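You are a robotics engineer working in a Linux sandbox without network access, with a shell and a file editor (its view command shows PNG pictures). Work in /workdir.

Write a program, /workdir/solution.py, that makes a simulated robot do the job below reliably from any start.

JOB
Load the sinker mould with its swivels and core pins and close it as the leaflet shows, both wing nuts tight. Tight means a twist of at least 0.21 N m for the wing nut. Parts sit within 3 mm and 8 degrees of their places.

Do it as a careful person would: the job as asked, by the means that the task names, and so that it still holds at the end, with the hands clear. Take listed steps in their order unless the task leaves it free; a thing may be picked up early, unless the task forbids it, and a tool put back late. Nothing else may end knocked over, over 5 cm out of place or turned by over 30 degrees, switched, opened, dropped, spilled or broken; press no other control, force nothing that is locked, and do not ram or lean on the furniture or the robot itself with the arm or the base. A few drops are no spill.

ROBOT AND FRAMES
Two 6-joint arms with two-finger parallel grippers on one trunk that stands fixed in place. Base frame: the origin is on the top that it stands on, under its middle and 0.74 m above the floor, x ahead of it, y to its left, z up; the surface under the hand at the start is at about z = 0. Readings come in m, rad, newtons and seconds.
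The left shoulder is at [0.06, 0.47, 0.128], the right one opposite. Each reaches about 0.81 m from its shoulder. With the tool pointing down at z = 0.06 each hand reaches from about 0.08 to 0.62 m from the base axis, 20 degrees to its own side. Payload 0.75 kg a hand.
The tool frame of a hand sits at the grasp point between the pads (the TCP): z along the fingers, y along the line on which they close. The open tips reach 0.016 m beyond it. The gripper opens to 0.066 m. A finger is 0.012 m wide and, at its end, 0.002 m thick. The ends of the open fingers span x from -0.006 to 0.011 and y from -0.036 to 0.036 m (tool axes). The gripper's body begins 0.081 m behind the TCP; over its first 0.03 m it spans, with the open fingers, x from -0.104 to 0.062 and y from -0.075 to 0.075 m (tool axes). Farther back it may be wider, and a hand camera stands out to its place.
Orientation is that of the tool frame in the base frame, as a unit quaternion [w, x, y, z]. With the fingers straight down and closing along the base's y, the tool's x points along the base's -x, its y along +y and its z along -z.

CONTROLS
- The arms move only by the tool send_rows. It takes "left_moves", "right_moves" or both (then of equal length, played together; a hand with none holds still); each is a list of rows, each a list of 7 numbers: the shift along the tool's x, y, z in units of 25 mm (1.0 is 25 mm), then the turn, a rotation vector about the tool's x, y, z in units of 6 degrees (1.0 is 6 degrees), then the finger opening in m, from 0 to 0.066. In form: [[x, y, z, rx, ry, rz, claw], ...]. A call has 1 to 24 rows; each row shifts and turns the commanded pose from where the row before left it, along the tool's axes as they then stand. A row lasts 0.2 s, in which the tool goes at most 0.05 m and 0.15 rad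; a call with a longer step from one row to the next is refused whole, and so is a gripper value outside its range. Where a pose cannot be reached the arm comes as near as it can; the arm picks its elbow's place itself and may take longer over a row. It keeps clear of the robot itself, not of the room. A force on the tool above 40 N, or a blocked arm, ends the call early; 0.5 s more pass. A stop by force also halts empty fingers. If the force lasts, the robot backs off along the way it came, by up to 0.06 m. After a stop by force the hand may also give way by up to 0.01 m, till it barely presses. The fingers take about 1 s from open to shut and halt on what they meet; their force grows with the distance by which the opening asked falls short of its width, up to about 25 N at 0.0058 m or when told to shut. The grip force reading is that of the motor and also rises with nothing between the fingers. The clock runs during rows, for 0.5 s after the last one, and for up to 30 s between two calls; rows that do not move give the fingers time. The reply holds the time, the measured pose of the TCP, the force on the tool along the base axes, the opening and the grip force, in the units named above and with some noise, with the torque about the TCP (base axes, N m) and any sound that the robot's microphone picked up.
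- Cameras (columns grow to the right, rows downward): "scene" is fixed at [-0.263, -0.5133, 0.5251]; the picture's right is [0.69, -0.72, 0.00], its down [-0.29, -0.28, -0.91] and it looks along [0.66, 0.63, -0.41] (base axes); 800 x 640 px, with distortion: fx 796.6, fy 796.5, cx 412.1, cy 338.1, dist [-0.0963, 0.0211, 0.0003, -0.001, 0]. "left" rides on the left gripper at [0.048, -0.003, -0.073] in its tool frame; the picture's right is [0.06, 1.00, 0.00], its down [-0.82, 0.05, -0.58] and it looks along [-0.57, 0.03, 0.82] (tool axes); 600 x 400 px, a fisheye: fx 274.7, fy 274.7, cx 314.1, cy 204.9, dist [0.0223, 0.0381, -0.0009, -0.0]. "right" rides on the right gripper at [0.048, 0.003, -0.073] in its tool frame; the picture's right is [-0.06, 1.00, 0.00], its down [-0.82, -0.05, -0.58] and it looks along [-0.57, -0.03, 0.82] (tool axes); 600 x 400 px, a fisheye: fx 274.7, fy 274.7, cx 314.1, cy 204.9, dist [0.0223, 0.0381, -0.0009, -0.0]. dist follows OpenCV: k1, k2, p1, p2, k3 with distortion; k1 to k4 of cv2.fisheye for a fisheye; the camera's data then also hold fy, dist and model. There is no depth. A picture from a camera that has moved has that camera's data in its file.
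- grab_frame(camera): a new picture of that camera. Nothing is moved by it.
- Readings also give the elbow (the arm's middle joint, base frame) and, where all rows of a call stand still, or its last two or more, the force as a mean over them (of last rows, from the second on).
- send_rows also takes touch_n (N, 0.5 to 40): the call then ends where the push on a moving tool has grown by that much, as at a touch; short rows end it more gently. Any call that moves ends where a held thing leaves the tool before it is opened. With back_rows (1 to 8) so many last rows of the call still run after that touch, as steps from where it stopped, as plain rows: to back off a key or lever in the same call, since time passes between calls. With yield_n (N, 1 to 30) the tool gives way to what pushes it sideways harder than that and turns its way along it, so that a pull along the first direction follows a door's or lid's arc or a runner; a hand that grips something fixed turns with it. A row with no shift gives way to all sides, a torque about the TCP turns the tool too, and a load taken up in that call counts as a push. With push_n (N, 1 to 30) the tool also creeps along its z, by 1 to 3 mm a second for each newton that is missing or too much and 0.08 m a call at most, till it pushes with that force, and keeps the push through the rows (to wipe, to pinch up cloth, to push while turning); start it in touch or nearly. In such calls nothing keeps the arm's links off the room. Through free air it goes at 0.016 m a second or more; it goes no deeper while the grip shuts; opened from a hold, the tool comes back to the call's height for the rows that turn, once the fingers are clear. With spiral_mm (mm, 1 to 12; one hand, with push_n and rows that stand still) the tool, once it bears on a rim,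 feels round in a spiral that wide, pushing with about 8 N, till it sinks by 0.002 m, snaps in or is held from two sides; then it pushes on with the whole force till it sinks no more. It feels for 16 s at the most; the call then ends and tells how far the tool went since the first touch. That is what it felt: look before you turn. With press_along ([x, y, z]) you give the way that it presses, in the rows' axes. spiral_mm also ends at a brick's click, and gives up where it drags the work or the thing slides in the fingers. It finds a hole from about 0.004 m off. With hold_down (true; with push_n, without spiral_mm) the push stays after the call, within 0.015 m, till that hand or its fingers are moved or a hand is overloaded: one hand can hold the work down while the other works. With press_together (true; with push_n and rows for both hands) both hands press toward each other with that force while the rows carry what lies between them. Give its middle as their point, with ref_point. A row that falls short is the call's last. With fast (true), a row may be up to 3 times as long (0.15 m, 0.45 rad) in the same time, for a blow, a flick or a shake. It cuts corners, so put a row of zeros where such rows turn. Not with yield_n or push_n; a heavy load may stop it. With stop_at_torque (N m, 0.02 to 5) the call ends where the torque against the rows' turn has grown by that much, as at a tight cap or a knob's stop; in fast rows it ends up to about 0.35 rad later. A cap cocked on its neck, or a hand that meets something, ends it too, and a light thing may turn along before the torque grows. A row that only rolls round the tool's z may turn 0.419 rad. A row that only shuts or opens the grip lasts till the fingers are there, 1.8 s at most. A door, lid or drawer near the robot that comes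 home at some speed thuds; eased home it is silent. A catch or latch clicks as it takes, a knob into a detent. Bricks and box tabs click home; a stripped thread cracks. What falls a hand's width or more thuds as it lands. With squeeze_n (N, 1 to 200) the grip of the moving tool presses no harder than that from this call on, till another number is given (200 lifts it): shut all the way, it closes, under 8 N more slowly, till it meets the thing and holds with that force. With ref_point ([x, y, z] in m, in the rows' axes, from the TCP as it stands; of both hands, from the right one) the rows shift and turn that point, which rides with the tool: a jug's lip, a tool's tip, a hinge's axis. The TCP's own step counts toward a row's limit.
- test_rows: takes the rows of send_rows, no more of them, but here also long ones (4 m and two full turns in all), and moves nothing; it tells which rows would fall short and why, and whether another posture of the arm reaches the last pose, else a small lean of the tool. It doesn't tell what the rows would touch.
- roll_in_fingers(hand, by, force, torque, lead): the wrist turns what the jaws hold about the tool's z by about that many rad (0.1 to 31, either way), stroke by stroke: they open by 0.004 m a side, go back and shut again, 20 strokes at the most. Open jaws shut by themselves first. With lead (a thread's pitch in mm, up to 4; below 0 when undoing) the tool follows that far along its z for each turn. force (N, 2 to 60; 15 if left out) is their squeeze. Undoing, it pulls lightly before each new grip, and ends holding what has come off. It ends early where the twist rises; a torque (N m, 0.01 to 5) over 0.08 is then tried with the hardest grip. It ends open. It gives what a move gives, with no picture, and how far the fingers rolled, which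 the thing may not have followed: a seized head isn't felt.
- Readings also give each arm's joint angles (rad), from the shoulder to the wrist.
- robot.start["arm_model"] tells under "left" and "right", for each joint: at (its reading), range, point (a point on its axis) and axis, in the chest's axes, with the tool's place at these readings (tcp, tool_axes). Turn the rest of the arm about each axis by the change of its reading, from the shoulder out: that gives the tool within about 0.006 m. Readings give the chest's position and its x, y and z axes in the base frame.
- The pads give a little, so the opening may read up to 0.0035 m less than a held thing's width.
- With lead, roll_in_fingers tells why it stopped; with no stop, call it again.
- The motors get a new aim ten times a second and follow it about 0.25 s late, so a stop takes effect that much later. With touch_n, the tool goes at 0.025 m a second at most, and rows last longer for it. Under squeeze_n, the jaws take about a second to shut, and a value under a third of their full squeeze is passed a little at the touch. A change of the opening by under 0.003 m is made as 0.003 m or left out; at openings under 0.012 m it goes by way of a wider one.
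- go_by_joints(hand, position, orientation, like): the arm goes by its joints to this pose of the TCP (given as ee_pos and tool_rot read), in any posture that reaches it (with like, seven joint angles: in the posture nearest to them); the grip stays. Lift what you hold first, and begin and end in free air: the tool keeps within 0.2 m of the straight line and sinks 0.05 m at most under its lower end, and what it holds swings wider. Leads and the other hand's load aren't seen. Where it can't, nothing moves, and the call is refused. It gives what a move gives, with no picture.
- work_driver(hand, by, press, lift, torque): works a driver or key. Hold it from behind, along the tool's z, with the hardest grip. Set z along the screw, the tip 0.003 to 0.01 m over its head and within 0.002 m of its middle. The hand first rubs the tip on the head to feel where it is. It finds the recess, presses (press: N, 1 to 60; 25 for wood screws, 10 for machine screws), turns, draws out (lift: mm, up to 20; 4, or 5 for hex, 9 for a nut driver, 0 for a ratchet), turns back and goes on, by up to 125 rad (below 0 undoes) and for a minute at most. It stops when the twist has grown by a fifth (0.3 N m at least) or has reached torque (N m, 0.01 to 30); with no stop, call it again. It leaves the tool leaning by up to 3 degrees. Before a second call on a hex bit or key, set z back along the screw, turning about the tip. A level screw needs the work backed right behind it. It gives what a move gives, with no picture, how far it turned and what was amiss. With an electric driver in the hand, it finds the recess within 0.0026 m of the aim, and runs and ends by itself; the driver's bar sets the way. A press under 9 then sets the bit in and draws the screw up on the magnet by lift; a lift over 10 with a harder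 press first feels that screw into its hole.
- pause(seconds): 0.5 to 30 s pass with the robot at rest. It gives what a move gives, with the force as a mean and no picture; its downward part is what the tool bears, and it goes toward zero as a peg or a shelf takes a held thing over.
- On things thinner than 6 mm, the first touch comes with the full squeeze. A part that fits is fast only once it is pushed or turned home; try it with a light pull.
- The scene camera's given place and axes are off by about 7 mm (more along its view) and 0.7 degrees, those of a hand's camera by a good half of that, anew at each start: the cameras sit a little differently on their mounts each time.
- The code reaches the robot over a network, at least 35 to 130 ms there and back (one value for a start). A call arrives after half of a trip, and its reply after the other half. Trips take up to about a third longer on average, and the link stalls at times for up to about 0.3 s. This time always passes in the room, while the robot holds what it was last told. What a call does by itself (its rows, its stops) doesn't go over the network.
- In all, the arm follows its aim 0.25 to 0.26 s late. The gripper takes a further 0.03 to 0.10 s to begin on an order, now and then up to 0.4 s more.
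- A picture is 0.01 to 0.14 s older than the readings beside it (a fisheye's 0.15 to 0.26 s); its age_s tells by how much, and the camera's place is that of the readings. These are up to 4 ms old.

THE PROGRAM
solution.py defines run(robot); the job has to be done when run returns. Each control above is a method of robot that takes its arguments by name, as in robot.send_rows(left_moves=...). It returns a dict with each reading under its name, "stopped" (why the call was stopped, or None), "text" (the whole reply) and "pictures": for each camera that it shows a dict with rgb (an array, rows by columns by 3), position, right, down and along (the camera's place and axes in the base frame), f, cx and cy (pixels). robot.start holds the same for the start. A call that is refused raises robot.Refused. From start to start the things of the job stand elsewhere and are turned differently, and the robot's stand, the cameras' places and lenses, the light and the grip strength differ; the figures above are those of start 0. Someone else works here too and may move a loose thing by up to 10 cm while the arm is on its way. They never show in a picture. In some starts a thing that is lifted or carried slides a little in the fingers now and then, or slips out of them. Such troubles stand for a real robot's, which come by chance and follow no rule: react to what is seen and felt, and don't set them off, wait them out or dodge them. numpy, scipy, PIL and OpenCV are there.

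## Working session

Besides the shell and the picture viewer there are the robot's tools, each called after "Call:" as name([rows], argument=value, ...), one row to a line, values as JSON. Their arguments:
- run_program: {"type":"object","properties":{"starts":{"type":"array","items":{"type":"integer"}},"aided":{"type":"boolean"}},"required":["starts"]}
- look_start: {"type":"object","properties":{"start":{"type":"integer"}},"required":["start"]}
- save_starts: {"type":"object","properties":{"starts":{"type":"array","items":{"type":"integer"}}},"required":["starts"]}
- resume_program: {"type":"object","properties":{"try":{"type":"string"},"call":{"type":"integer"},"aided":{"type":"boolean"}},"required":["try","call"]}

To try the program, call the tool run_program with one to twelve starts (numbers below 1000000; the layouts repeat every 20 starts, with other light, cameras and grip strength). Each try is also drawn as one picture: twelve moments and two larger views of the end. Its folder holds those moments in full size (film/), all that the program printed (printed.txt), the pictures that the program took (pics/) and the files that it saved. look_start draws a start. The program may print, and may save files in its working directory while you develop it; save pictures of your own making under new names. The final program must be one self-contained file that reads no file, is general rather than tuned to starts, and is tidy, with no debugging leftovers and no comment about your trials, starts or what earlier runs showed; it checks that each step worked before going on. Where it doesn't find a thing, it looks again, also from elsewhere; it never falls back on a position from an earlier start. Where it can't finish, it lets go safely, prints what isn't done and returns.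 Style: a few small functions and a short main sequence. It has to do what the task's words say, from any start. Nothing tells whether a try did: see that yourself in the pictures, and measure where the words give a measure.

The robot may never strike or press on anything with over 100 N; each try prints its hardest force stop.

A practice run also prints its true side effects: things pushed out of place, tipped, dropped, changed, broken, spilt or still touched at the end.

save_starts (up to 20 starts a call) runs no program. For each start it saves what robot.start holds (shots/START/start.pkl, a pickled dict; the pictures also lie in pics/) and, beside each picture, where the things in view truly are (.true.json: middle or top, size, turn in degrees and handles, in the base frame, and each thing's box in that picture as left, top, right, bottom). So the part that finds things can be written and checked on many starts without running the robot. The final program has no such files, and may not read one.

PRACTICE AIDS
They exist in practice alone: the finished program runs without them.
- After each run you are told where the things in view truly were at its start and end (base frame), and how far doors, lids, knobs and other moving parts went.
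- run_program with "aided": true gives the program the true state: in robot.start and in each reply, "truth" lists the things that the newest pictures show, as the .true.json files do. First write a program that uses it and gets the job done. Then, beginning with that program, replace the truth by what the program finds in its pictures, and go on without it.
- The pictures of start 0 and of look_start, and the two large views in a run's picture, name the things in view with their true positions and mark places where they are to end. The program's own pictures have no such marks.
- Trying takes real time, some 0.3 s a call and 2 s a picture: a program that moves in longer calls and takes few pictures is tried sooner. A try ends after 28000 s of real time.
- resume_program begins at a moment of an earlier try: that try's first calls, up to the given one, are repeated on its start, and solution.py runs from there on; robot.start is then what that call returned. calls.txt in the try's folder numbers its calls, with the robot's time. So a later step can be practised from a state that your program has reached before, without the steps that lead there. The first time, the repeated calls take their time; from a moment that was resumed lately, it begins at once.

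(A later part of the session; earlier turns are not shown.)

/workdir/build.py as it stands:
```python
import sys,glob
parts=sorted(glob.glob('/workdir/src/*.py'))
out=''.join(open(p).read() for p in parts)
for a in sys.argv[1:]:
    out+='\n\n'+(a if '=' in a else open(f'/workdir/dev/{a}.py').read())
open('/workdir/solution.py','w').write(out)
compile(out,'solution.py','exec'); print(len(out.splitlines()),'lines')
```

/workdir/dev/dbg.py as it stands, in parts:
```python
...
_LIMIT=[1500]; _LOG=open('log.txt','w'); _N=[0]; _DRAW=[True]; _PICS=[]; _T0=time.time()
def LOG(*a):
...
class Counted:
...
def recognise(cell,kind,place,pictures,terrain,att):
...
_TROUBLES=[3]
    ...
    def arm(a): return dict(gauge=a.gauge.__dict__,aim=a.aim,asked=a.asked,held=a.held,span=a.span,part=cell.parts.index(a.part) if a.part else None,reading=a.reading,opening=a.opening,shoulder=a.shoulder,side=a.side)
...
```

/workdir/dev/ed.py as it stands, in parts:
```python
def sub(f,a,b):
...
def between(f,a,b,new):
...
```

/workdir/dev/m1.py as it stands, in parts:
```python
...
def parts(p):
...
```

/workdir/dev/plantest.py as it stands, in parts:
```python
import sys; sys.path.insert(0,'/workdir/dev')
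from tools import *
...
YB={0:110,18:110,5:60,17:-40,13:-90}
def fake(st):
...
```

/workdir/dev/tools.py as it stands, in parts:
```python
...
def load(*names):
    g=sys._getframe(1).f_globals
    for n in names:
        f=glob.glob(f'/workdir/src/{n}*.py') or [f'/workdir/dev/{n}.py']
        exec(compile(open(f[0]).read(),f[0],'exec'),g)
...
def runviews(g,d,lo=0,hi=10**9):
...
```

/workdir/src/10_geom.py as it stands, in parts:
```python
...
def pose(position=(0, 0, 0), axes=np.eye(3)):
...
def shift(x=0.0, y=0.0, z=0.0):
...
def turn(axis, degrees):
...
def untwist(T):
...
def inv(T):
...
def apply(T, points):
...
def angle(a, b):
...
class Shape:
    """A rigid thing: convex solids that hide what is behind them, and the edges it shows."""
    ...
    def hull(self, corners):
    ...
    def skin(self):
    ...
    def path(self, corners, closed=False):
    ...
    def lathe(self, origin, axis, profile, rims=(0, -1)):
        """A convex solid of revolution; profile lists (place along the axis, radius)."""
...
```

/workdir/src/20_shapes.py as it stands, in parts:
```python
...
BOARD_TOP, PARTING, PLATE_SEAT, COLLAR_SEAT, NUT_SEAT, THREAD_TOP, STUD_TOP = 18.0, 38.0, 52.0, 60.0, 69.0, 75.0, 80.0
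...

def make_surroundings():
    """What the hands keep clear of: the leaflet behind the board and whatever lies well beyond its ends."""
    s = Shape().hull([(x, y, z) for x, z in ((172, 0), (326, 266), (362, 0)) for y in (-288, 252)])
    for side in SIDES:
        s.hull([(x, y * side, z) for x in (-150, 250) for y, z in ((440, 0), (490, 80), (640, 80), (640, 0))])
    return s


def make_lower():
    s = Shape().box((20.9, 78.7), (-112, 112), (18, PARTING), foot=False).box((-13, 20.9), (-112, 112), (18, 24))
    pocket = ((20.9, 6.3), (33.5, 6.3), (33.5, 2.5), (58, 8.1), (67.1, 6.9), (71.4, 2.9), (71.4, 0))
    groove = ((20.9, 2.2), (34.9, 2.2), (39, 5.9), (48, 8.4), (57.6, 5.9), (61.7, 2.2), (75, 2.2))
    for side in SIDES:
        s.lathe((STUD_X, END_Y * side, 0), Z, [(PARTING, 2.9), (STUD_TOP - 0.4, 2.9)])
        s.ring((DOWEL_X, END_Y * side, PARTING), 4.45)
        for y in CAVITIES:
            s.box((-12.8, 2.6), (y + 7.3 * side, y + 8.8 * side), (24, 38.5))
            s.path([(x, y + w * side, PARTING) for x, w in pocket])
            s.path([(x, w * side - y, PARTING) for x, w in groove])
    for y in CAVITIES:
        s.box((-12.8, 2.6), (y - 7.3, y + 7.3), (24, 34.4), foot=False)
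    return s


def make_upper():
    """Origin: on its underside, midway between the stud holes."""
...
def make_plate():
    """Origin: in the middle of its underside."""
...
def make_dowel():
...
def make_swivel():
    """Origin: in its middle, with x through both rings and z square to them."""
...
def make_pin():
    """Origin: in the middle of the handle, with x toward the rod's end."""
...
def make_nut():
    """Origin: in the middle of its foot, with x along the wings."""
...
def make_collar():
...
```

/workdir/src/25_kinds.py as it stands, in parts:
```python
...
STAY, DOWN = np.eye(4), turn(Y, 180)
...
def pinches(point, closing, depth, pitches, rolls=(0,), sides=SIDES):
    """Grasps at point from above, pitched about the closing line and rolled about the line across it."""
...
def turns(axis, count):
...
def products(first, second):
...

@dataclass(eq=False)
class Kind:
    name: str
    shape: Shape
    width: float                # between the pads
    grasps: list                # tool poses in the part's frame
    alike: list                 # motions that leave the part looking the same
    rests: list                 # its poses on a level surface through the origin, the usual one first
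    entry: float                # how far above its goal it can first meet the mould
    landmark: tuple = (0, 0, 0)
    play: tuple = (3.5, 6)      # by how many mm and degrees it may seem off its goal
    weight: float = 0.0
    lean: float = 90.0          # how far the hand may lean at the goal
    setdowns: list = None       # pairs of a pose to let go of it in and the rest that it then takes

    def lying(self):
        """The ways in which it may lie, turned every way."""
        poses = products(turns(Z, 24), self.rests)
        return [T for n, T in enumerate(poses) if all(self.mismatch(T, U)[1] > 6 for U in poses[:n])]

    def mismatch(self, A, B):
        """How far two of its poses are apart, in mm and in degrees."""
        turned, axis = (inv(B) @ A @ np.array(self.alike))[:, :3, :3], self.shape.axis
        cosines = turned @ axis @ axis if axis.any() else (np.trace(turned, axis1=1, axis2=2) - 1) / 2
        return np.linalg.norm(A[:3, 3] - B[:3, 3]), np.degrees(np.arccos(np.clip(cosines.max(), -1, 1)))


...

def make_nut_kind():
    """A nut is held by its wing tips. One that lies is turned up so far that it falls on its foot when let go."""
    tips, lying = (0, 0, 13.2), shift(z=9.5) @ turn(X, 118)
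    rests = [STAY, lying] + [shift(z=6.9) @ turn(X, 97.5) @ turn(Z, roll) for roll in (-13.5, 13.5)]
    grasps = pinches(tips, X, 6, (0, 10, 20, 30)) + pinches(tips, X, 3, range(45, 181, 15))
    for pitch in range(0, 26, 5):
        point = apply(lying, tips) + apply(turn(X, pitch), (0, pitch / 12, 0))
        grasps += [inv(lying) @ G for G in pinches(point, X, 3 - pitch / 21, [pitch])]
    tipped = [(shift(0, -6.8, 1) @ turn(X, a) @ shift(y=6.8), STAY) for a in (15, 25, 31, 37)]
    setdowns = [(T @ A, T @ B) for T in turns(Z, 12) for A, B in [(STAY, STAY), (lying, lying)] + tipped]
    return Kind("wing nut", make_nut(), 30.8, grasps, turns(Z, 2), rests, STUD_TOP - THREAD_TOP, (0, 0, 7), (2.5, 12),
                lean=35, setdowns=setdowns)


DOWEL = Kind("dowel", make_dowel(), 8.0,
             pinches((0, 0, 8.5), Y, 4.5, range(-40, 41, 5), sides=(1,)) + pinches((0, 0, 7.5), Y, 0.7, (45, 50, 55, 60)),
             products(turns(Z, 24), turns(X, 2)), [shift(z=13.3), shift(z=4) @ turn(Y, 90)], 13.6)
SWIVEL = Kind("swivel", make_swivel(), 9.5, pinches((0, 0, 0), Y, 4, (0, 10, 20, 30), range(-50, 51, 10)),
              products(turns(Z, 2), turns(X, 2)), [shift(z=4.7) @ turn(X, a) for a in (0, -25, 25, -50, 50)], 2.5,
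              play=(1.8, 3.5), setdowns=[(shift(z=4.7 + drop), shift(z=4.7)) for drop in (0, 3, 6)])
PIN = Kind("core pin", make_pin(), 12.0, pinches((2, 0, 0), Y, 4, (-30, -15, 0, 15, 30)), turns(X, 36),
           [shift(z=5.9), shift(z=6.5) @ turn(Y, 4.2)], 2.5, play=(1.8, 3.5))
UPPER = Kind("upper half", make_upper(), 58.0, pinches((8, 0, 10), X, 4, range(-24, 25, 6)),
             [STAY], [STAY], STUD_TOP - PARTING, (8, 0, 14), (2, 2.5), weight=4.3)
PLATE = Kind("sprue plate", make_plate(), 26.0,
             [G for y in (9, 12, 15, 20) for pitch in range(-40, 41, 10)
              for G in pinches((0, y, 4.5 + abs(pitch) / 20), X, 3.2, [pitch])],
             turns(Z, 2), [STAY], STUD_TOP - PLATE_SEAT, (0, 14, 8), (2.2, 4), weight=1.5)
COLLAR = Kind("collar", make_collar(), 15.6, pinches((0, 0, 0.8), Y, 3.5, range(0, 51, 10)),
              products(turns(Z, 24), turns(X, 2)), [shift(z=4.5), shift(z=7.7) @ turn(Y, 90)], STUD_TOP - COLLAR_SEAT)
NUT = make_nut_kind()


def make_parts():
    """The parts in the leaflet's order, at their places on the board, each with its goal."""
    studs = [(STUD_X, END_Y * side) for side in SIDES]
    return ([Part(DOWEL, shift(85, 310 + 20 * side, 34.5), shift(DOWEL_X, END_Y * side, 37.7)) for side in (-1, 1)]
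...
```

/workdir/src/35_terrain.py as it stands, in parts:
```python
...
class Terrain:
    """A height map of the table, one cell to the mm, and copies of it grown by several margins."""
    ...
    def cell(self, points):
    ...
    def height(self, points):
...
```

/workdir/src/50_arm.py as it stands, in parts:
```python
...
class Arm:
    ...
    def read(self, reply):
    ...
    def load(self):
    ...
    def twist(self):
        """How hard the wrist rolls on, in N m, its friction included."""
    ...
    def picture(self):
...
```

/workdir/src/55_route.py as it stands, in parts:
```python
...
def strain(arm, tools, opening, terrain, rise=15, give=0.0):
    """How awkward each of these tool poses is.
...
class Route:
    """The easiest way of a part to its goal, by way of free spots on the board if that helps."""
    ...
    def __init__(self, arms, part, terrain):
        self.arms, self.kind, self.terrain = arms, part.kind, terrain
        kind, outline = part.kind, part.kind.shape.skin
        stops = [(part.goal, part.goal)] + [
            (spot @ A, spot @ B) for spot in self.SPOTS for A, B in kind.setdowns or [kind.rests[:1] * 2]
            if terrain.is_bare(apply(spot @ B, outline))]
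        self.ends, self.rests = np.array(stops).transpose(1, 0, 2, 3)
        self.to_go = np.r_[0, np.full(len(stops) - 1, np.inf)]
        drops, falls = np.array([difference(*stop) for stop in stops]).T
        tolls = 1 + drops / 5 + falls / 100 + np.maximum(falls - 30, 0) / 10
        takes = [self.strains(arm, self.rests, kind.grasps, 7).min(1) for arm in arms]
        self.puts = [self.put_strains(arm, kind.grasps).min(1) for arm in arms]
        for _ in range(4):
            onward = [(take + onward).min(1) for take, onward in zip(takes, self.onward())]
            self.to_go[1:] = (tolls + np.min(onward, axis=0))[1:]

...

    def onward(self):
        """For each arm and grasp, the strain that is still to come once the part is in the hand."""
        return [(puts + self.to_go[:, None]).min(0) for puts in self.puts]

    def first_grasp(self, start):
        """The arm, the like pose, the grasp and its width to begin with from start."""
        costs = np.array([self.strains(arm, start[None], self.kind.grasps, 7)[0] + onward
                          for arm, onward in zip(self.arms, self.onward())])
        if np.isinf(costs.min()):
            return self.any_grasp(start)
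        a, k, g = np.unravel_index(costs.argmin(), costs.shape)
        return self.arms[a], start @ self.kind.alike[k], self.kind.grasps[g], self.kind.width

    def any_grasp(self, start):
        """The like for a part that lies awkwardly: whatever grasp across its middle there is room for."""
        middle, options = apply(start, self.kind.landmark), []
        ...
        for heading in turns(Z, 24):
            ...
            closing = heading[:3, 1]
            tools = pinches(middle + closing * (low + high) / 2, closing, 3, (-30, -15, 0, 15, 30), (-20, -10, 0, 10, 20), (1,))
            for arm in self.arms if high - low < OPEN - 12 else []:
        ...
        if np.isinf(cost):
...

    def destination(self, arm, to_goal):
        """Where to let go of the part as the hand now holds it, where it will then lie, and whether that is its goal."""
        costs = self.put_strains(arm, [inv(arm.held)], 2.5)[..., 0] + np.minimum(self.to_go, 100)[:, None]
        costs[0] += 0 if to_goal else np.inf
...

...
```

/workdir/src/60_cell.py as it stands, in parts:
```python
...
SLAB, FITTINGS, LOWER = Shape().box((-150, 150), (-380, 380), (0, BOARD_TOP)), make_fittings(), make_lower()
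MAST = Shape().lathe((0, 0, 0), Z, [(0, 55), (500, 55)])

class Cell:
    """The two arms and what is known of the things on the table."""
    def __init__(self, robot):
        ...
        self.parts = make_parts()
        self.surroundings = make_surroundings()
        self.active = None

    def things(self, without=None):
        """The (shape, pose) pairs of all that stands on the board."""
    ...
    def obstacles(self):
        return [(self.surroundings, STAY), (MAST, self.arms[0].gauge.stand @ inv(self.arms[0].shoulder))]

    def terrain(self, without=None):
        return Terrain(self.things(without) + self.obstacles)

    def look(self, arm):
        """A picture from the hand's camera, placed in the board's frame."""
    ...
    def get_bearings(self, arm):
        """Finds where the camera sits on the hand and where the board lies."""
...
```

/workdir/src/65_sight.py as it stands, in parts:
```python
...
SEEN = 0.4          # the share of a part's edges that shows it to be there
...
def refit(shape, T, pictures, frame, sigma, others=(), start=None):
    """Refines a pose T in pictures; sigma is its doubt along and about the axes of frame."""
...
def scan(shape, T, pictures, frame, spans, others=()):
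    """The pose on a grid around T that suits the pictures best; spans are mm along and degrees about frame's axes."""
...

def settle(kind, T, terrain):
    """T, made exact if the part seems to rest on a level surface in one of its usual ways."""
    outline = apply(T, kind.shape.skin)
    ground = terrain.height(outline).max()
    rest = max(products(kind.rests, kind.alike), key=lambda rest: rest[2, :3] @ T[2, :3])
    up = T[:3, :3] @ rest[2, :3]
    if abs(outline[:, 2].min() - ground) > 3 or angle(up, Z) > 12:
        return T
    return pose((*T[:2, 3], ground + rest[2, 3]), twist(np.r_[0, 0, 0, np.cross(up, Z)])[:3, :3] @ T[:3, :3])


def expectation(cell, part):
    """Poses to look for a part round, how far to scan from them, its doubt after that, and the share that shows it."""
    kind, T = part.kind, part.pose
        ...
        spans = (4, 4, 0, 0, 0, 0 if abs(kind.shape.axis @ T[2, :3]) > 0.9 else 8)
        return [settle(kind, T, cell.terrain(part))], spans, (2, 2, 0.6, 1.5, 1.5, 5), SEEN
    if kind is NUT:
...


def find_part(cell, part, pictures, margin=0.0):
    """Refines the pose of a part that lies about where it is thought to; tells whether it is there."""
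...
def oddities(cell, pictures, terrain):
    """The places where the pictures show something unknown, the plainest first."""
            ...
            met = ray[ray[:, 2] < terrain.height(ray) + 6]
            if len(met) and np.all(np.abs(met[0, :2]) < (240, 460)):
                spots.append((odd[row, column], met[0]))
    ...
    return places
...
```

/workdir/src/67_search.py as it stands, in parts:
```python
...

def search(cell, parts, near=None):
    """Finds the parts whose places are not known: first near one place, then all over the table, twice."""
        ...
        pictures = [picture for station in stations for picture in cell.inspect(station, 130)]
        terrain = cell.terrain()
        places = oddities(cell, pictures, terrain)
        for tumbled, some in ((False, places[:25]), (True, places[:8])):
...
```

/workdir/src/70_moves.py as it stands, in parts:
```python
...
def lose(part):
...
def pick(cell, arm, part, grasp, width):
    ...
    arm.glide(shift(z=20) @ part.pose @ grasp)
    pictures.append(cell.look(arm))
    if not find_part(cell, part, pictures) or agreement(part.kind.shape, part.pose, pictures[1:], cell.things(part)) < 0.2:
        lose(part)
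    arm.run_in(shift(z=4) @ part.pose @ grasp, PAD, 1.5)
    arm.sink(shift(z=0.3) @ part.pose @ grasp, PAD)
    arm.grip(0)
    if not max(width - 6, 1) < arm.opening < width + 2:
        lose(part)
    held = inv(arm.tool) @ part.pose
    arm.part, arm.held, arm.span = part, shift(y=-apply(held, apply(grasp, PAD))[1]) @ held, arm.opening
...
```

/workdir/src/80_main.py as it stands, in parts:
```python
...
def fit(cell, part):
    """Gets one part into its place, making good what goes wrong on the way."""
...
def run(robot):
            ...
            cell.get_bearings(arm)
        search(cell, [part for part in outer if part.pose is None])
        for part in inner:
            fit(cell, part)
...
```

View /tmp/a.png

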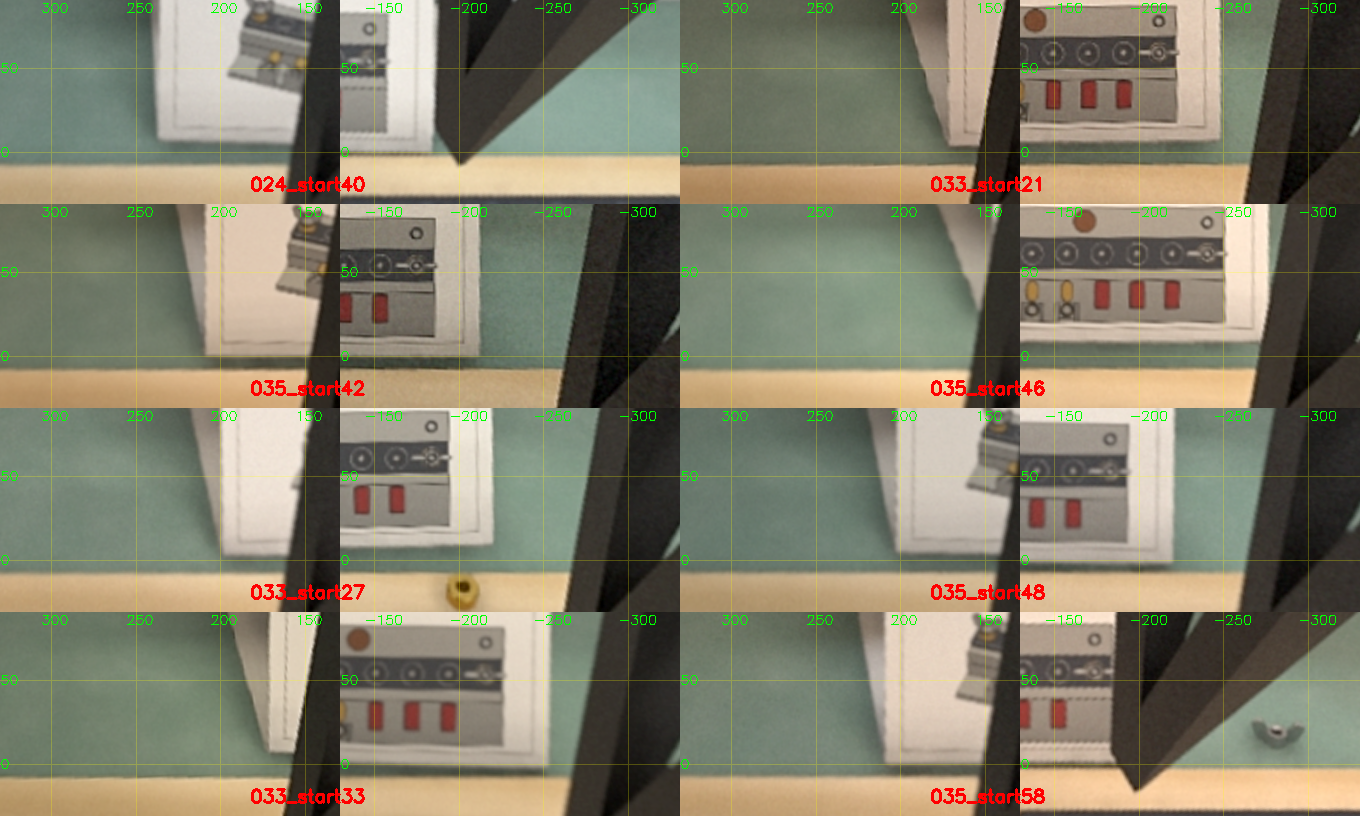

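```bash
cd /workdir && cat dev/ed.py && cat > /tmp/e1.py <<'EOF'
import sys; sys.path.insert(0,'/workdir/dev')
from ed import *
# shapes
between('20_shapes','def make_surroundings():','def make_lower():','''def make_leaflet():
    """The leaflet that stands like a tent behind the board, with some room at its ends."""
    s = Shape().hull([(x, y, z) for x, z in ((174, 0), (328, 266), (364, 0)) for y in (-220, 220)])
    return s.path([(328, -210, 266), (174, -210, 0), (174, 210, 0), (328, 210, 266)])


def make_clutter():
    """The room left to whatever lies beyond an end of the board."""
    return Shape().hull([(x, y, z) for x in (-250, 250) for y, z in ((0, 0), (50, 80), (190, 80), (190, 0))])


''')
# cell
sub('60_cell','MAST = Shape().lathe((0, 0, 0), Z, [(0, 55), (500, 55)])','LEAFLET, CLUTTER, MAST = make_leaflet(), make_clutter(), Shape().lathe((0, 0, 0), Z, [(0, 55), (500, 55)])')
sub('60_cell','''        self.surroundings = make_surroundings()
''','''        self.leaflet = [shift(y=-90), shift(y=90)]      # where it may stand
        self.extent = 440                               # how far to each side the table is taken to be free
''')
sub('60_cell','''        return [(self.surroundings, STAY), (MAST, self.arms[0].gauge.stand @ inv(self.arms[0].shoulder))]
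''','''        return ([(LEAFLET, T) for T in self.leaflet] + [(CLUTTER, T @ shift(y=self.extent)) for T in turns(Z, 2)]
                + [(MAST, self.arms[0].gauge.stand @ inv(self.arms[0].shoulder))])
''')
# kinds
sub('25_kinds','''@dataclass(eq=False)
class Kind:
    name: str
    shape: Shape
    width: float                # between the pads
    grasps: list                # tool poses in the part's frame
''','''@dataclass(eq=False)
class Grip:
    width: float                # between the pads
    grasps: list                # tool poses in the part's frame
    slant: float = 38.0         # how far from level the line between the pads may be


@dataclass(eq=False)
class Kind:
    name: str
    shape: Shape
    grips: list
''')
sub('25_kinds','''    setdowns: list = None       # pairs of a pose to let go of it in and the rest that it then takes
''','''    setdowns: list = None       # pairs of a pose to let go of it in and the rest that it then takes
    bite: float = 3.0           # how far past its middle the fingertips may reach in a makeshift grasp
''')
between('25_kinds','def make_nut_kind():','NUT = make_nut_kind()','''def make_nut_kind():
    """A nut is held by its wing tips. One that lies is turned up so far that it falls on its foot when let go.

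    Where its tips cannot be taken it is first laid out by its hub's faces, with the fingers just short of the wings.
    """
    tips, lying = (0, 0, 13.2), shift(z=9.5) @ turn(X, 118)
    rests = [STAY, lying] + [shift(z=6.9) @ turn(X, 97.5) @ turn(Z, roll) for roll in (-13.5, 13.5)]
    by_tips = pinches(tips, X, 6, (0, 10, 20, 30)) + pinches(tips, X, 3, range(45, 181, 15))
    for pitch in range(0, 26, 5):
        point = apply(lying, tips) + apply(turn(X, pitch), (0, pitch / 12, 0))
        by_tips += [inv(lying) @ G for G in pinches(point, X, 3 - pitch / 21, [pitch])]
    by_hub = [turn(X, -90) @ G for pitch in range(-24, 25, 12) for G in pinches((0, -4.5, 0), Y, -1 - abs(pitch) / 30, [pitch])]
    tipped = [(shift(0, -6.8, 1) @ turn(X, a) @ shift(y=6.8), STAY) for a in (15, 25, 31, 37)]
    setdowns = [(T @ A, T @ B) for T in turns(Z, 12) for A, B in [(STAY, STAY), (lying, lying)] + tipped]
    return Kind("wing nut", make_nut(), [Grip(30.8, by_tips, 8), Grip(9.0, by_hub)], turns(Z, 2), rests,
                STUD_TOP - THREAD_TOP, (0, 0, 7), (2.5, 12), lean=35, setdowns=setdowns, bite=-0.5)


DOWEL = Kind("dowel", make_dowel(),
             [Grip(8.0, pinches((0, 0, 8.5), Y, 4.5, range(-40, 41, 5), sides=(1,))
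                   + pinches((0, 0, 7.5), Y, 0.7, (45, 50, 55, 60)))],
             products(turns(Z, 24), turns(X, 2)), [shift(z=13.3), shift(z=4) @ turn(Y, 90)], 13.6)
SWIVEL = Kind("swivel", make_swivel(), [Grip(9.5, pinches((0, 0, 0), Y, 4, (0, 10, 20, 30), range(-50, 51, 10)))],
              products(turns(Z, 2), turns(X, 2)), [shift(z=4.7) @ turn(X, a) for a in (0, -25, 25, -50, 50)], 2.5,
              play=(1.8, 3.5), setdowns=[(shift(z=4.7 + drop), shift(z=4.7)) for drop in (0, 3, 6)])
PIN = Kind("core pin", make_pin(), [Grip(12.0, pinches((2, 0, 0), Y, 4, (-30, -15, 0, 15, 30)))], turns(X, 36),
           [shift(z=5.9), shift(z=6.5) @ turn(Y, 4.2)], 2.5, play=(1.8, 3.5))
UPPER = Kind("upper half", make_upper(), [Grip(58.0, pinches((8, 0, 10), X, 4, range(-24, 25, 6)))],
             [STAY], [STAY], STUD_TOP - PARTING, (8, 0, 14), (2, 2.5), weight=4.3)
PLATE = Kind("sprue plate", make_plate(),
             [Grip(26.0, [G for y in (9, 12, 15, 20) for pitch in range(-40, 41, 10)
                          for G in pinches((0, y, 4.5 + abs(pitch) / 20), X, 3.2, [pitch])])],
             turns(Z, 2), [STAY], STUD_TOP - PLATE_SEAT, (0, 14, 8), (2.2, 4), weight=1.5)
COLLAR = Kind("collar", make_collar(), [Grip(15.6, pinches((0, 0, 0.8), Y, 3.5, range(0, 51, 10)))],
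              products(turns(Z, 24), turns(X, 2)), [shift(z=4.5), shift(z=7.7) @ turn(Y, 90)], STUD_TOP - COLLAR_SEAT)
''')
# route
between('55_route',"        takes = [self.strains(arm, self.rests","    def onward(self):",'''        takes = [self.strains(arm, self.rests, kind.grips, 7).min(1) for arm in arms]
        self.puts = [self.put_strains(arm, kind.grips).min(1) for arm in arms]
        for _ in range(4):
            onward = [(take + onward).min(1) for take, onward in zip(takes, self.onward())]
            self.to_go[1:] = (tolls + np.min(onward, axis=0))[1:]

    def strains(self, arm, poses, grips, room, rise=15, give=0.0):
        """The strain for each pose, each way that the part looks alike there, and each grasp."""
        costs = []
        for grip in grips:
            tools = poses[:, None, None] @ np.array(self.kind.alike)[:, None] @ np.array(grip.grasps)
            level = np.abs(tools[..., 2, 1]) < np.sin(np.radians(grip.slant))
            costs.append(np.full(level.shape, np.inf))
            costs[-1][level] = strain(arm, tools[level], grip.width + room, self.terrain, rise, give)
        return np.concatenate(costs, -1)

    def put_strains(self, arm, grips, give=0.0):
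        costs = self.strains(arm, self.ends, grips, 4, give=give)
        costs[0] = self.strains(arm, self.ends[:1], grips, 4, self.kind.entry + 14, give)[0]
        costs[0, :, [angle(G[:3, 2], -Z) > self.kind.lean for grip in grips for G in grip.grasps]] = np.inf
        return costs

''')
sub('55_route','''self.strains(arm, start[None], self.kind.grasps, 7)[0] + onward''','''self.strains(arm, start[None], self.kind.grips, 7, give=0.8)[0] + onward''')
sub('55_route','''        return self.arms[a], start @ self.kind.alike[k], self.kind.grasps[g], self.kind.width
''','''        grasp, width = [(G, grip.width) for grip in self.kind.grips for G in grip.grasps][g]
        return self.arms[a], start @ self.kind.alike[k], grasp, width
''')
sub('55_route','''            tools = pinches(middle + closing * (low + high) / 2, closing, 3, (-30, -15, 0, 15, 30), (-20, -10, 0, 10, 20), (1,))''',
'''            tools = pinches(middle + closing * (low + high) / 2, closing, self.kind.bite,
                            (-30, -15, 0, 15, 30), (-20, -10, 0, 10, 20), (1,))''')
sub('55_route','''        costs = self.put_strains(arm, [inv(arm.held)], 2.5)[..., 0] + np.minimum(self.to_go, 100)[:, None]''',
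'''        costs = self.put_strains(arm, [Grip(arm.span + 1, [inv(arm.held)])], 2.5)[..., 0] + np.minimum(self.to_go, 100)[:, None]''')
# sight
between('65_sight','def settle(kind, T, terrain):','def expectation(','''def settle(kind, T, terrain):
    """T, made exact if the part seems to rest on a level surface in one of its usual ways."""
    outline = apply(T, kind.shape.skin)
    ground = terrain.height(outline).max()
    rest = max(products(kind.rests, kind.alike), key=lambda rest: rest[2, :3] @ T[2, :3])
    up = T[:3, :3] @ rest[2, :3]
    settled = pose((*T[:2, 3], ground + rest[2, 3]), twist(np.r_[0, 0, 0, np.cross(up, Z)])[:3, :3] @ T[:3, :3])
    feet = apply(settled, kind.shape.skin[apply(rest, kind.shape.skin)[:, 2] < 1])
    is_near = abs(outline[:, 2].min() - ground) < 3 and angle(up, Z) < 12
    return settled if is_near and np.all(terrain.height(feet) > ground - 1) else T


''')
sub('65_sight','np.all(np.abs(met[0, :2]) < (240, 460))','np.all(np.abs(met[0, :2]) < (260, cell.extent + 20))')
# search
sub('67_search','''def search(cell, parts, near=None):''','''def find_leaflet(cell, pictures):
    T = scan(LEAFLET, STAY, pictures, STAY, (14, 120, 0, 0, 0, 0), cell.things())
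    T, share = refit(LEAFLET, T, pictures, shift(174) @ T, (3, 3, 0.5, 0.2, 1, 1), cell.things())
    if share > 0.6:
        cell.leaflet = [T]


def search(cell, parts, near=None):''')
sub('67_search','''        terrain = cell.terrain()
        places''','''        if len(cell.leaflet) > 1 and len(pictures) > 2:
            find_leaflet(cell, pictures)
        if stations is rounds[-1]:
            cell.extent = 560
        terrain = cell.terrain()
        places''')
# moves
sub('70_moves','''    pictures.append(cell.look(arm))
    if not find_part(cell, part, pictures):
        lose(part)


def let_go''','''    pictures.append(cell.look(arm))
    if part.kind is NUT and part.pose[2, 3] < PARTING:
        place, part.pose = apply(part.pose, NUT.landmark), None
        _, part.pose = recognise(cell, NUT, place, pictures, cell.terrain(), NUT.lying())
    if not find_part(cell, part, pictures):
        lose(part)


def let_go''')
sub('80_main','''        search(cell, [part for part in outer if part.pose is None])
''','''        with suppress(Failure):
            search(cell, [part for part in outer if part.pose is None])
''')
EOF
python3 /tmp/e1.py && cat > dev/leaf2.py <<'EOF'
import sys; sys.path.insert(0,'/workdir/dev')
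from plantest import *
for d in ['024_start40','033_start21','035_start42','035_start46','033_start27','035_start48','033_start33','035_start58']:
    V=runviews(globals(),'runs/'+d,0,47)
    P=[picture(globals(),v) for v in V if v['tool'][2,3]>120][:12]
    c=fake(int(d[-2:])); t=time.time()
    T = scan(LEAFLET, STAY, P, STAY, (14, 120, 0, 0, 0, 0), c.things())
    U, share = refit(LEAFLET, T, P, shift(174) @ T, (3, 3, 0.5, 0.2, 1, 1), c.things())
    print(d,len(P),T[:3,3],apply(U,(174,0,0)),np.degrees(untwist(U)[3:]),'%.2f'%share,'%.1fs'%(time.time()-t))
    if d[-2:]=='58':
        c.leaflet=[U]; print(np.array(oddities(c,P,c.terrain())[:10]).round())
EOF
python3 dev/leaf2.py
```

```text
def sub(f,a,b):
    s=open(f).read(); assert s.count(a)==1,(f,s.count(a),a); open(f,'w').write(s.replace(a,b))
def between(f,a,b,new):
    s=open(f).read(); i=s.index(a); j=s.index(b,i+1) if b else len(s); open(f,'w').write(s[:i]+new+s[j:])Traceback (most recent call last):
  File "/tmp/e1.py", line 4, in <module>
    between('20_shapes','def make_surroundings():','def make_lower():','''def make_leaflet():
    ~~~~~~~^^^^^^^^^^^^^^^^^^^^^^^^^^^^^^^^^^^^^^^^^^^^^^^^^^^^^^^^^^^^^^^^^^^^^^^^^^^^^^^^^^
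        """The leaflet that stands like a tent behind the board, with some room at its ends."""
        ^^^^^^^^^^^^^^^^^^^^^^^^^^^^^^^^^^^^^^^^^^^^^^^^^^^^^^^^^^^^^^^^^^^^^^^^^^^^^^^^^^^^^^^
    ...<8 lines>...
    
    
    ''')
    ^^^^
  File "/workdir/dev/ed.py", line 4, in between
    s=open(f).read(); i=s.index(a); j=s.index(b,i+1) if b else len(s); open(f,'w').write(s[:i]+new+s[j:])
      ~~~~^^^
FileNotFoundError: [Errno 2] No such file or directory: '20_shapes'
python3.13: can't open file '/workdir/dev/leaf2.py': [Errno 2] No such file or directory
```

```bash
cd /workdir && cat > dev/ed.py <<'EOF'
def _p(f): return f if '/' in f else '/workdir/src/'+f+'.py'
def sub(f,a,b):
    f=_p(f); s=open(f).read(); assert s.count(a)==1,(f,s.count(a),a); open(f,'w').write(s.replace(a,b))
def between(f,a,b,new):
    f=_p(f); s=open(f).read(); i=s.index(a); j=s.index(b,i+1) if b else len(s); open(f,'w').write(s[:i]+new+s[j:])
EOF
python3 /tmp/e1.py; cat > dev/leaf2.py <<'EOF'
import sys; sys.path.insert(0,'/workdir/dev')
from plantest import *
for d in ['024_start40','033_start21','035_start42','035_start46','033_start27','035_start48','033_start33','035_start58']:
    V=runviews(globals(),'runs/'+d,0,47)
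    P=[picture(globals(),v) for v in V if v['tool'][2,3]>120][:12]
    c=fake(int(d[-2:])); t=time.time()
    T = scan(LEAFLET, STAY, P, STAY, (14, 120, 0, 0, 0, 0), c.things())
    U, share = refit(LEAFLET, T, P, shift(174) @ T, (3, 3, 0.5, 0.2, 1, 1), c.things())
    print(d,len(P),T[:3,3],apply(U,(174,0,0)),np.degrees(untwist(U)[3:]),'%.2f'%share,'%.1fs'%(time.time()-t))
    if d[-2:]=='58':
        c.leaflet=[U]; print(np.array(oddities(c,P,c.terrain())[:10]).round())
EOF
python3 dev/leaf2.py
```

```text
024_start40 12 [ 1. 26.  0.] [172.99  27.2    3.23] [ 0.23 -0.62 -1.25] 0.61 1.3s
033_start21 12 [  3. -38.   0.] [176.88 -39.04   1.11] [-0.51 -1.37  0.42] 0.48 1.1s
035_start42 12 [-4.  0.  0.] [169.14  -0.18   4.32] [ 0.04 -0.79 -0.  ] 0.68 1.2s
035_start46 12 [  7. -67.   0.] [180.2  -67.04   4.18] [-0.22 -0.65 -0.24] 0.67 1.2s
033_start27 12 [  5. -11.   0.] [179.   -11.71  -1.86] [ 0.01 -0.59  0.48] 0.43 1.2s
035_start48 12 [-4. -8.  0.] [170.89  -7.39   3.53] [-0.16 -0.82 -1.12] 0.66 1.1s
033_start33 12 [ -2. -41.   0.] [171.27 -39.49   0.7 ] [-0.21 -0.65 -0.97] 0.51 1.3s
035_start58 12 [-4.  0.  0.] [168.97   0.08   4.48] [ 0.02 -0.61  0.11] 0.75 1.2s
[[ -46.  -13.   24.]
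 [ 113.  -96.   24.]
 [ -13. -332.   24.]
 [  97. -419.    5.]
 [ -20. -309.   24.]
 [ 199. -276.    5.]
 [ 116. -419.    5.]
 [ 192. -296.    6.]
 [ -21.   22.   32.]
 [-147. -376.   23.]]
```

```bash
cd /workdir && python3 - <<'EOF'
import sys; sys.path.insert(0,'/workdir/dev')
from ed import *
sub('20_shapes','''((174, 0), (328, 266), (364, 0))''','''((171, 0), (321, 266), (364, 0))''')
sub('20_shapes','''[(328, -210, 266), (174, -210, 0), (174, 210, 0), (328, 210, 266)]''','''[(318.5, -210, 262), (172.5, -210, 3), (172.5, 210, 3), (318.5, 210, 262)]''')
sub('67_search','shift(174) @ T','shift(172) @ T')
sub('67_search','''    if share > 0.6:
        cell.leaflet''','''    if share > SEEN:
        cell.leaflet''')
EOF
python3 dev/leaf2.py | head -8; cat > dev/nutplan.py <<'EOF'
import sys; sys.path.insert(0,'/workdir/dev')
from plantest import *
def chain(c,p):
    s=''
    for k in range(5):
        r=Route(c.arms,p,c.terrain(p))
        try: a,p.pose,g,w=r.first_grasp(p.pose); a.held=inv(g); a.span=w-1; end,rest,final=r.destination(a,True)
        except Trouble as e: s+=str(e); break
        s+='%s w%.0f t%d>t%d %s | '%(a.side[0],w,angle((p.pose@g)[:3,2],-Z),angle((end@g)[:3,2],-Z),'GOAL' if final else '%d'%angle(end[:3,2],Z)); p.pose=rest
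        if final: break
    return s
for st in map(int,sys.argv[1:]):
    seen={}
    for f in glob.glob(f'shots/{st}/pics/*.true.json'):
        d=json.load(open(f))
        for t in (d if isinstance(d,list) else d.get('things',d)):
            if 'nut' in t['name']: seen[tuple(t['centre'])]=t
    c=fake(st); c.leaflet=[shift(y=-67)] if st!=18 else [STAY]
    for p in c.parts[:10]: p.pose=p.goal
    for cen,t in seen.items():
        for sg in (1,-1) if t['tilt'] else (1,):
            p=c.parts[12]; R=turn(Z,t['yaw'])@turn(X,sg*t['tilt'])@turn(Z,13.5*(t['tilt']==98))
            C=np.array(cen)*1000-(360,YB.get(st,10),0)
            T=pose(C-apply(R,(0,0,8.4)))@R; p.pose=None; ter=c.terrain(); P=apply(T,NUT.shape.skin); T=shift(z=-(P[:,2]-ter.height(P)).min())@T
            if t['tilt'] in(58,65) and T[2,3]>12: continue
            p.pose=settle(NUT,T,ter); print(st,C.round(),t['tilt'],sg,'z %.1f'%p.pose[2,3],chain(c,p),flush=True)
EOF
(python3 dev/nutplan.py 4 6 7 8 10 > /tmp/n1.txt 2>&1 & python3 dev/nutplan.py 12 14 16 18 19 > /tmp/n2.txt 2>&1; wait); cat /tmp/n1.txt /tmp/n2.txt
```

```text
024_start40 12 [ 0. 26.  0.] [173.77  27.     1.4 ] [ 0.16  0.41 -1.3 ] 0.62 1.3s
033_start21 12 [  3. -37.   0.] [176.28 -37.88   2.76] [-0.03  0.31  0.54] 0.89 1.2s
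035_start42 12 [-3.  0.  0.] [170.51  -0.12   1.46] [ 0.07 -0.06 -0.  ] 0.72 1.3s
035_start46 12 [  8. -67.   0.] [181.13 -66.83   2.34] [-0.13  0.39 -0.22] 0.86 1.2s
033_start27 12 [  5. -10.   0.] [177.25 -10.58   2.67] [-0.04  0.35  1.  ] 0.92 1.2s
035_start48 12 [-2. -8.  0.] [172.03  -7.2    1.56] [-0.06  0.09 -1.14] 0.77 1.3s
033_start33 12 [ -1. -41.   0.] [173.17 -38.74   2.2 ] [-0.01  0.33 -1.53] 0.55 1.3s
035_start58 12 [-3.  0.  0.] [170.41  -0.01   1.4 ] [-0.03 -0.01  0.09] 0.84 1.3s
4 [ 139. -333.   23.] 118 1 z 27.5 r w31 t25>t61 31 | l w31 t0>t0 GOAL | 
4 [ 139. -333.   23.] 118 -1 z 27.3 r w31 t20>t66 31 | l w31 t0>t0 GOAL | 
4 [ -34. -305.   23.] 118 1 z 27.5 r w31 t25>t61 31 | l w31 t0>t0 GOAL | 
4 [ -34. -305.   23.] 118 -1 z 27.5 r w31 t25>t61 31 | l w31 t0>t0 GOAL | 
6 [  65. -395.   10.] 58 1 z 5.8 r w16 t15>t31 25 | l w31 t0>t0 GOAL | 
6 [  65. -395.   10.] 58 -1 z 10.9 r w14 t0>t33 25 | l w31 t0>t0 GOAL | 
6 [ -35. -306.   23.] 118 1 z 27.5 r w31 t25>t61 31 | l w31 t0>t0 GOAL | 
6 [ -35. -306.   23.] 118 -1 z 27.5 r w31 t25>t61 31 | l w31 t0>t0 GOAL | 
7 [ 196. -357.    6.] 98 1 z 6.9 r w9 t15>t28 117 | l w31 t25>t61 31 | l w31 t0>t0 GOAL | 
7 [ 196. -357.    6.] 98 -1 z 6.9 r w13 t10>t17 117 | l w31 t25>t61 31 | l w31 t0>t0 GOAL | 
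7 [  42. -283.   23.] 118 1 z 27.5 r w31 t25>t61 31 | l w31 t0>t0 GOAL | 
7 [  42. -283.   23.] 118 -1 z 27.5 r w31 t20>t66 31 | l w31 t0>t0 GOAL | 
8 [ 140. -356.   23.] 118 1 z 27.3 r w9 t30>t30 117 | l w31 t25>t61 31 | l w31 t0>t0 GOAL | 
8 [ 140. -356.   23.] 118 -1 z 27.5 r w31 t25>t61 31 | l w31 t0>t0 GOAL | 
8 [ -12. -377.   23.] 129 1 z 29.5 r w31 t9>t2 117 | l w31 t25>t61 31 | l w31 t0>t0 GOAL | 
8 [ -12. -377.   23.] 129 -1 z 27.5 r w31 t25>t61 31 | l w31 t0>t0 GOAL | 
10 [ -26. -300.   23.] 118 1 z 27.5 r w31 t25>t61 31 | l w31 t0>t0 GOAL | 
10 [ -26. -300.   23.] 118 -1 z 27.5 r w31 t25>t61 31 | l w31 t0>t0 GOAL | 
10 [ -92. -432.    6.] 98 1 z 12.9 r w9 t26>t30 117 | l w31 t25>t61 31 | l w31 t0>t0 GOAL | 
10 [ -92. -432.    6.] 98 -1 z 16.4 r w9 t8>t30 117 | l w31 t25>t61 31 | l w31 t0>t0 GOAL | 
12 [ -27. -344.   23.] 118 1 z 27.5 r w31 t20>t66 31 | l w31 t0>t0 GOAL | 
12 [ -27. -344.   23.] 118 -1 z 27.5 r w31 t25>t61 31 | l w31 t0>t0 GOAL | 
14 [   0. -241.   23.] 118 1 z 27.5 r w31 t20>t66 31 | l w31 t0>t0 GOAL | 
14 [   0. -241.   23.] 118 -1 z 27.5 r w31 t25>t61 31 | l w31 t0>t0 GOAL | 
14 [ -59. -371.   23.] 121 1 z 27.7 r w31 t1>t2 117 | l w31 t25>t61 31 | l w31 t0>t0 GOAL | 
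14 [ -59. -371.   23.] 121 -1 z 27.5 r w31 t25>t61 31 | l w31 t0>t0 GOAL | 
16 [  54. -352.   23.] 118 1 z 27.5 r w31 t25>t61 31 | l w31 t0>t0 GOAL | 
16 [  54. -352.   23.] 118 -1 z 27.5 r w31 t25>t61 31 | l w31 t0>t0 GOAL | 
16 [ 138. -341.   23.] 118 1 z 27.5 r w31 t25>t61 31 | l w31 t0>t0 GOAL | 
16 [ 138. -341.   23.] 118 -1 z 27.5 r w31 t2>t2 117 | r w31 t25>t61 31 | l w31 t0>t0 GOAL | 
18 [ 190. -284.    9.] 0 1 z 0.0 r w31 t20>t20 0 | l w31 t0>t0 GOAL | 
18 [ -16. -323.   23.] 118 1 z 27.5 r w31 t25>t61 31 | l w31 t0>t0 GOAL | 
18 [ -16. -323.   23.] 118 -1 z 27.5 r w31 t20>t66 31 | l w31 t0>t0 GOAL | 
19 [ -55. -332.   23.] 118 1 z 27.5 r w31 t25>t61 31 | l w31 t0>t0 GOAL | 
19 [ -55. -332.   23.] 118 -1 z 27.5 r w31 t25>t61 31 | l w31 t0>t0 GOAL | 
19 [ 166. -288.    6.] 98 1 z 6.9 r w28 t15>t22 117 | l w31 t25>t61 31 | l w31 t0>t0 GOAL | 
19 [ 166. -288.    6.] 98 -1 z 14.3 r w9 t15>t28 117 | l w31 t25>t61 31 | l w31 t0>t0 GOAL | 
```

```bash
cd /workdir && python3 - <<'EOF'
import sys; sys.path.insert(0,'/workdir/dev')
from ed import *
sub('60_cell','''    def terrain(self, without=None):
''','''    def ground(self, without=None):
        """What a part can lie on."""
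        return Terrain(self.things(without))

    def terrain(self, without=None):
        """What the hands keep clear of."""
''')
sub('65_sight','settle(kind, T, cell.terrain(part))','settle(kind, T, cell.ground(part))')
sub('67_search','''        terrain = cell.terrain()
        places''','''        terrain = cell.ground()
        places''')
sub('70_moves','pictures, cell.terrain(), NUT.lying()','pictures, cell.ground(), NUT.lying()')
EOF
cat > dev/t3.py <<'EOF'
def tighten(cell,part): LOG('NUTDONE')
@guarded
def run(robot):
    _LIMIT[0]=650; _TROUBLES[0]=6
    cell=Cell(robot)
    for a in cell.arms: cell.get_bearings(a)
    search(cell,cell.parts[10:])
    LOG('LEAFLET',[T[:3,3] for T in cell.leaflet])
    for i in (12,13): fit(cell,cell.parts[i])
EOF
cat dev/smoke.py; python3 build.py dbg t3 && python3 dev/smoke.py
```

```text
# offline smoke test: a kinematic robot that shows stored pictures; only catches crashes
import sys,os,pickle,numpy as np
os.makedirs('/tmp/smoke',exist_ok=True); os.chdir('/tmp/smoke')
g={}; exec(compile(open('/workdir/solution.py').read(),'solution.py','exec'),g)
import ast,builtins
tree=ast.parse(open('/workdir/solution.py').read())
names={n.id for n in ast.walk(tree) if isinstance(n,ast.Name) and isinstance(n.ctx,ast.Load)}
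bound={n.id for n in ast.walk(tree) if isinstance(n,ast.Name) and not isinstance(n.ctx,ast.Load)}|{a.arg for a in ast.walk(tree) if isinstance(a,ast.arg)}|{n.name for n in ast.walk(tree) if isinstance(n,(ast.FunctionDef,ast.ExceptHandler))}
print('undefined:',names-bound-set(g)-set(dir(builtins)))
attrs={n.attr for n in ast.walk(tree) if isinstance(n,ast.Attribute) and isinstance(n.value,ast.Name) and n.value.id in('self','cell','arm','part','kind','route','terrain','picture') and isinstance(n.ctx,ast.Load)}
known={n.attr for n in ast.walk(tree) if isinstance(n,ast.Attribute) and not isinstance(n.ctx,ast.Load)}|bound
print('unknown attrs:',attrs-known)
defs={n.name for n in ast.walk(tree) if isinstance(n,ast.FunctionDef)}|{n.id for s in tree.body if isinstance(s,ast.Assign) for n in ast.walk(s) if isinstance(n,ast.Name) and isinstance(n.ctx,ast.Store)}
print('unused:',{d for d in defs-names-{n.attr for n in ast.walk(tree) if isinstance(n,ast.Attribute)} if not d.startswith('__')})
1872 lines
undefined: set()
unknown attrs: set()
unused: {'load_state', '_PICS'}
```

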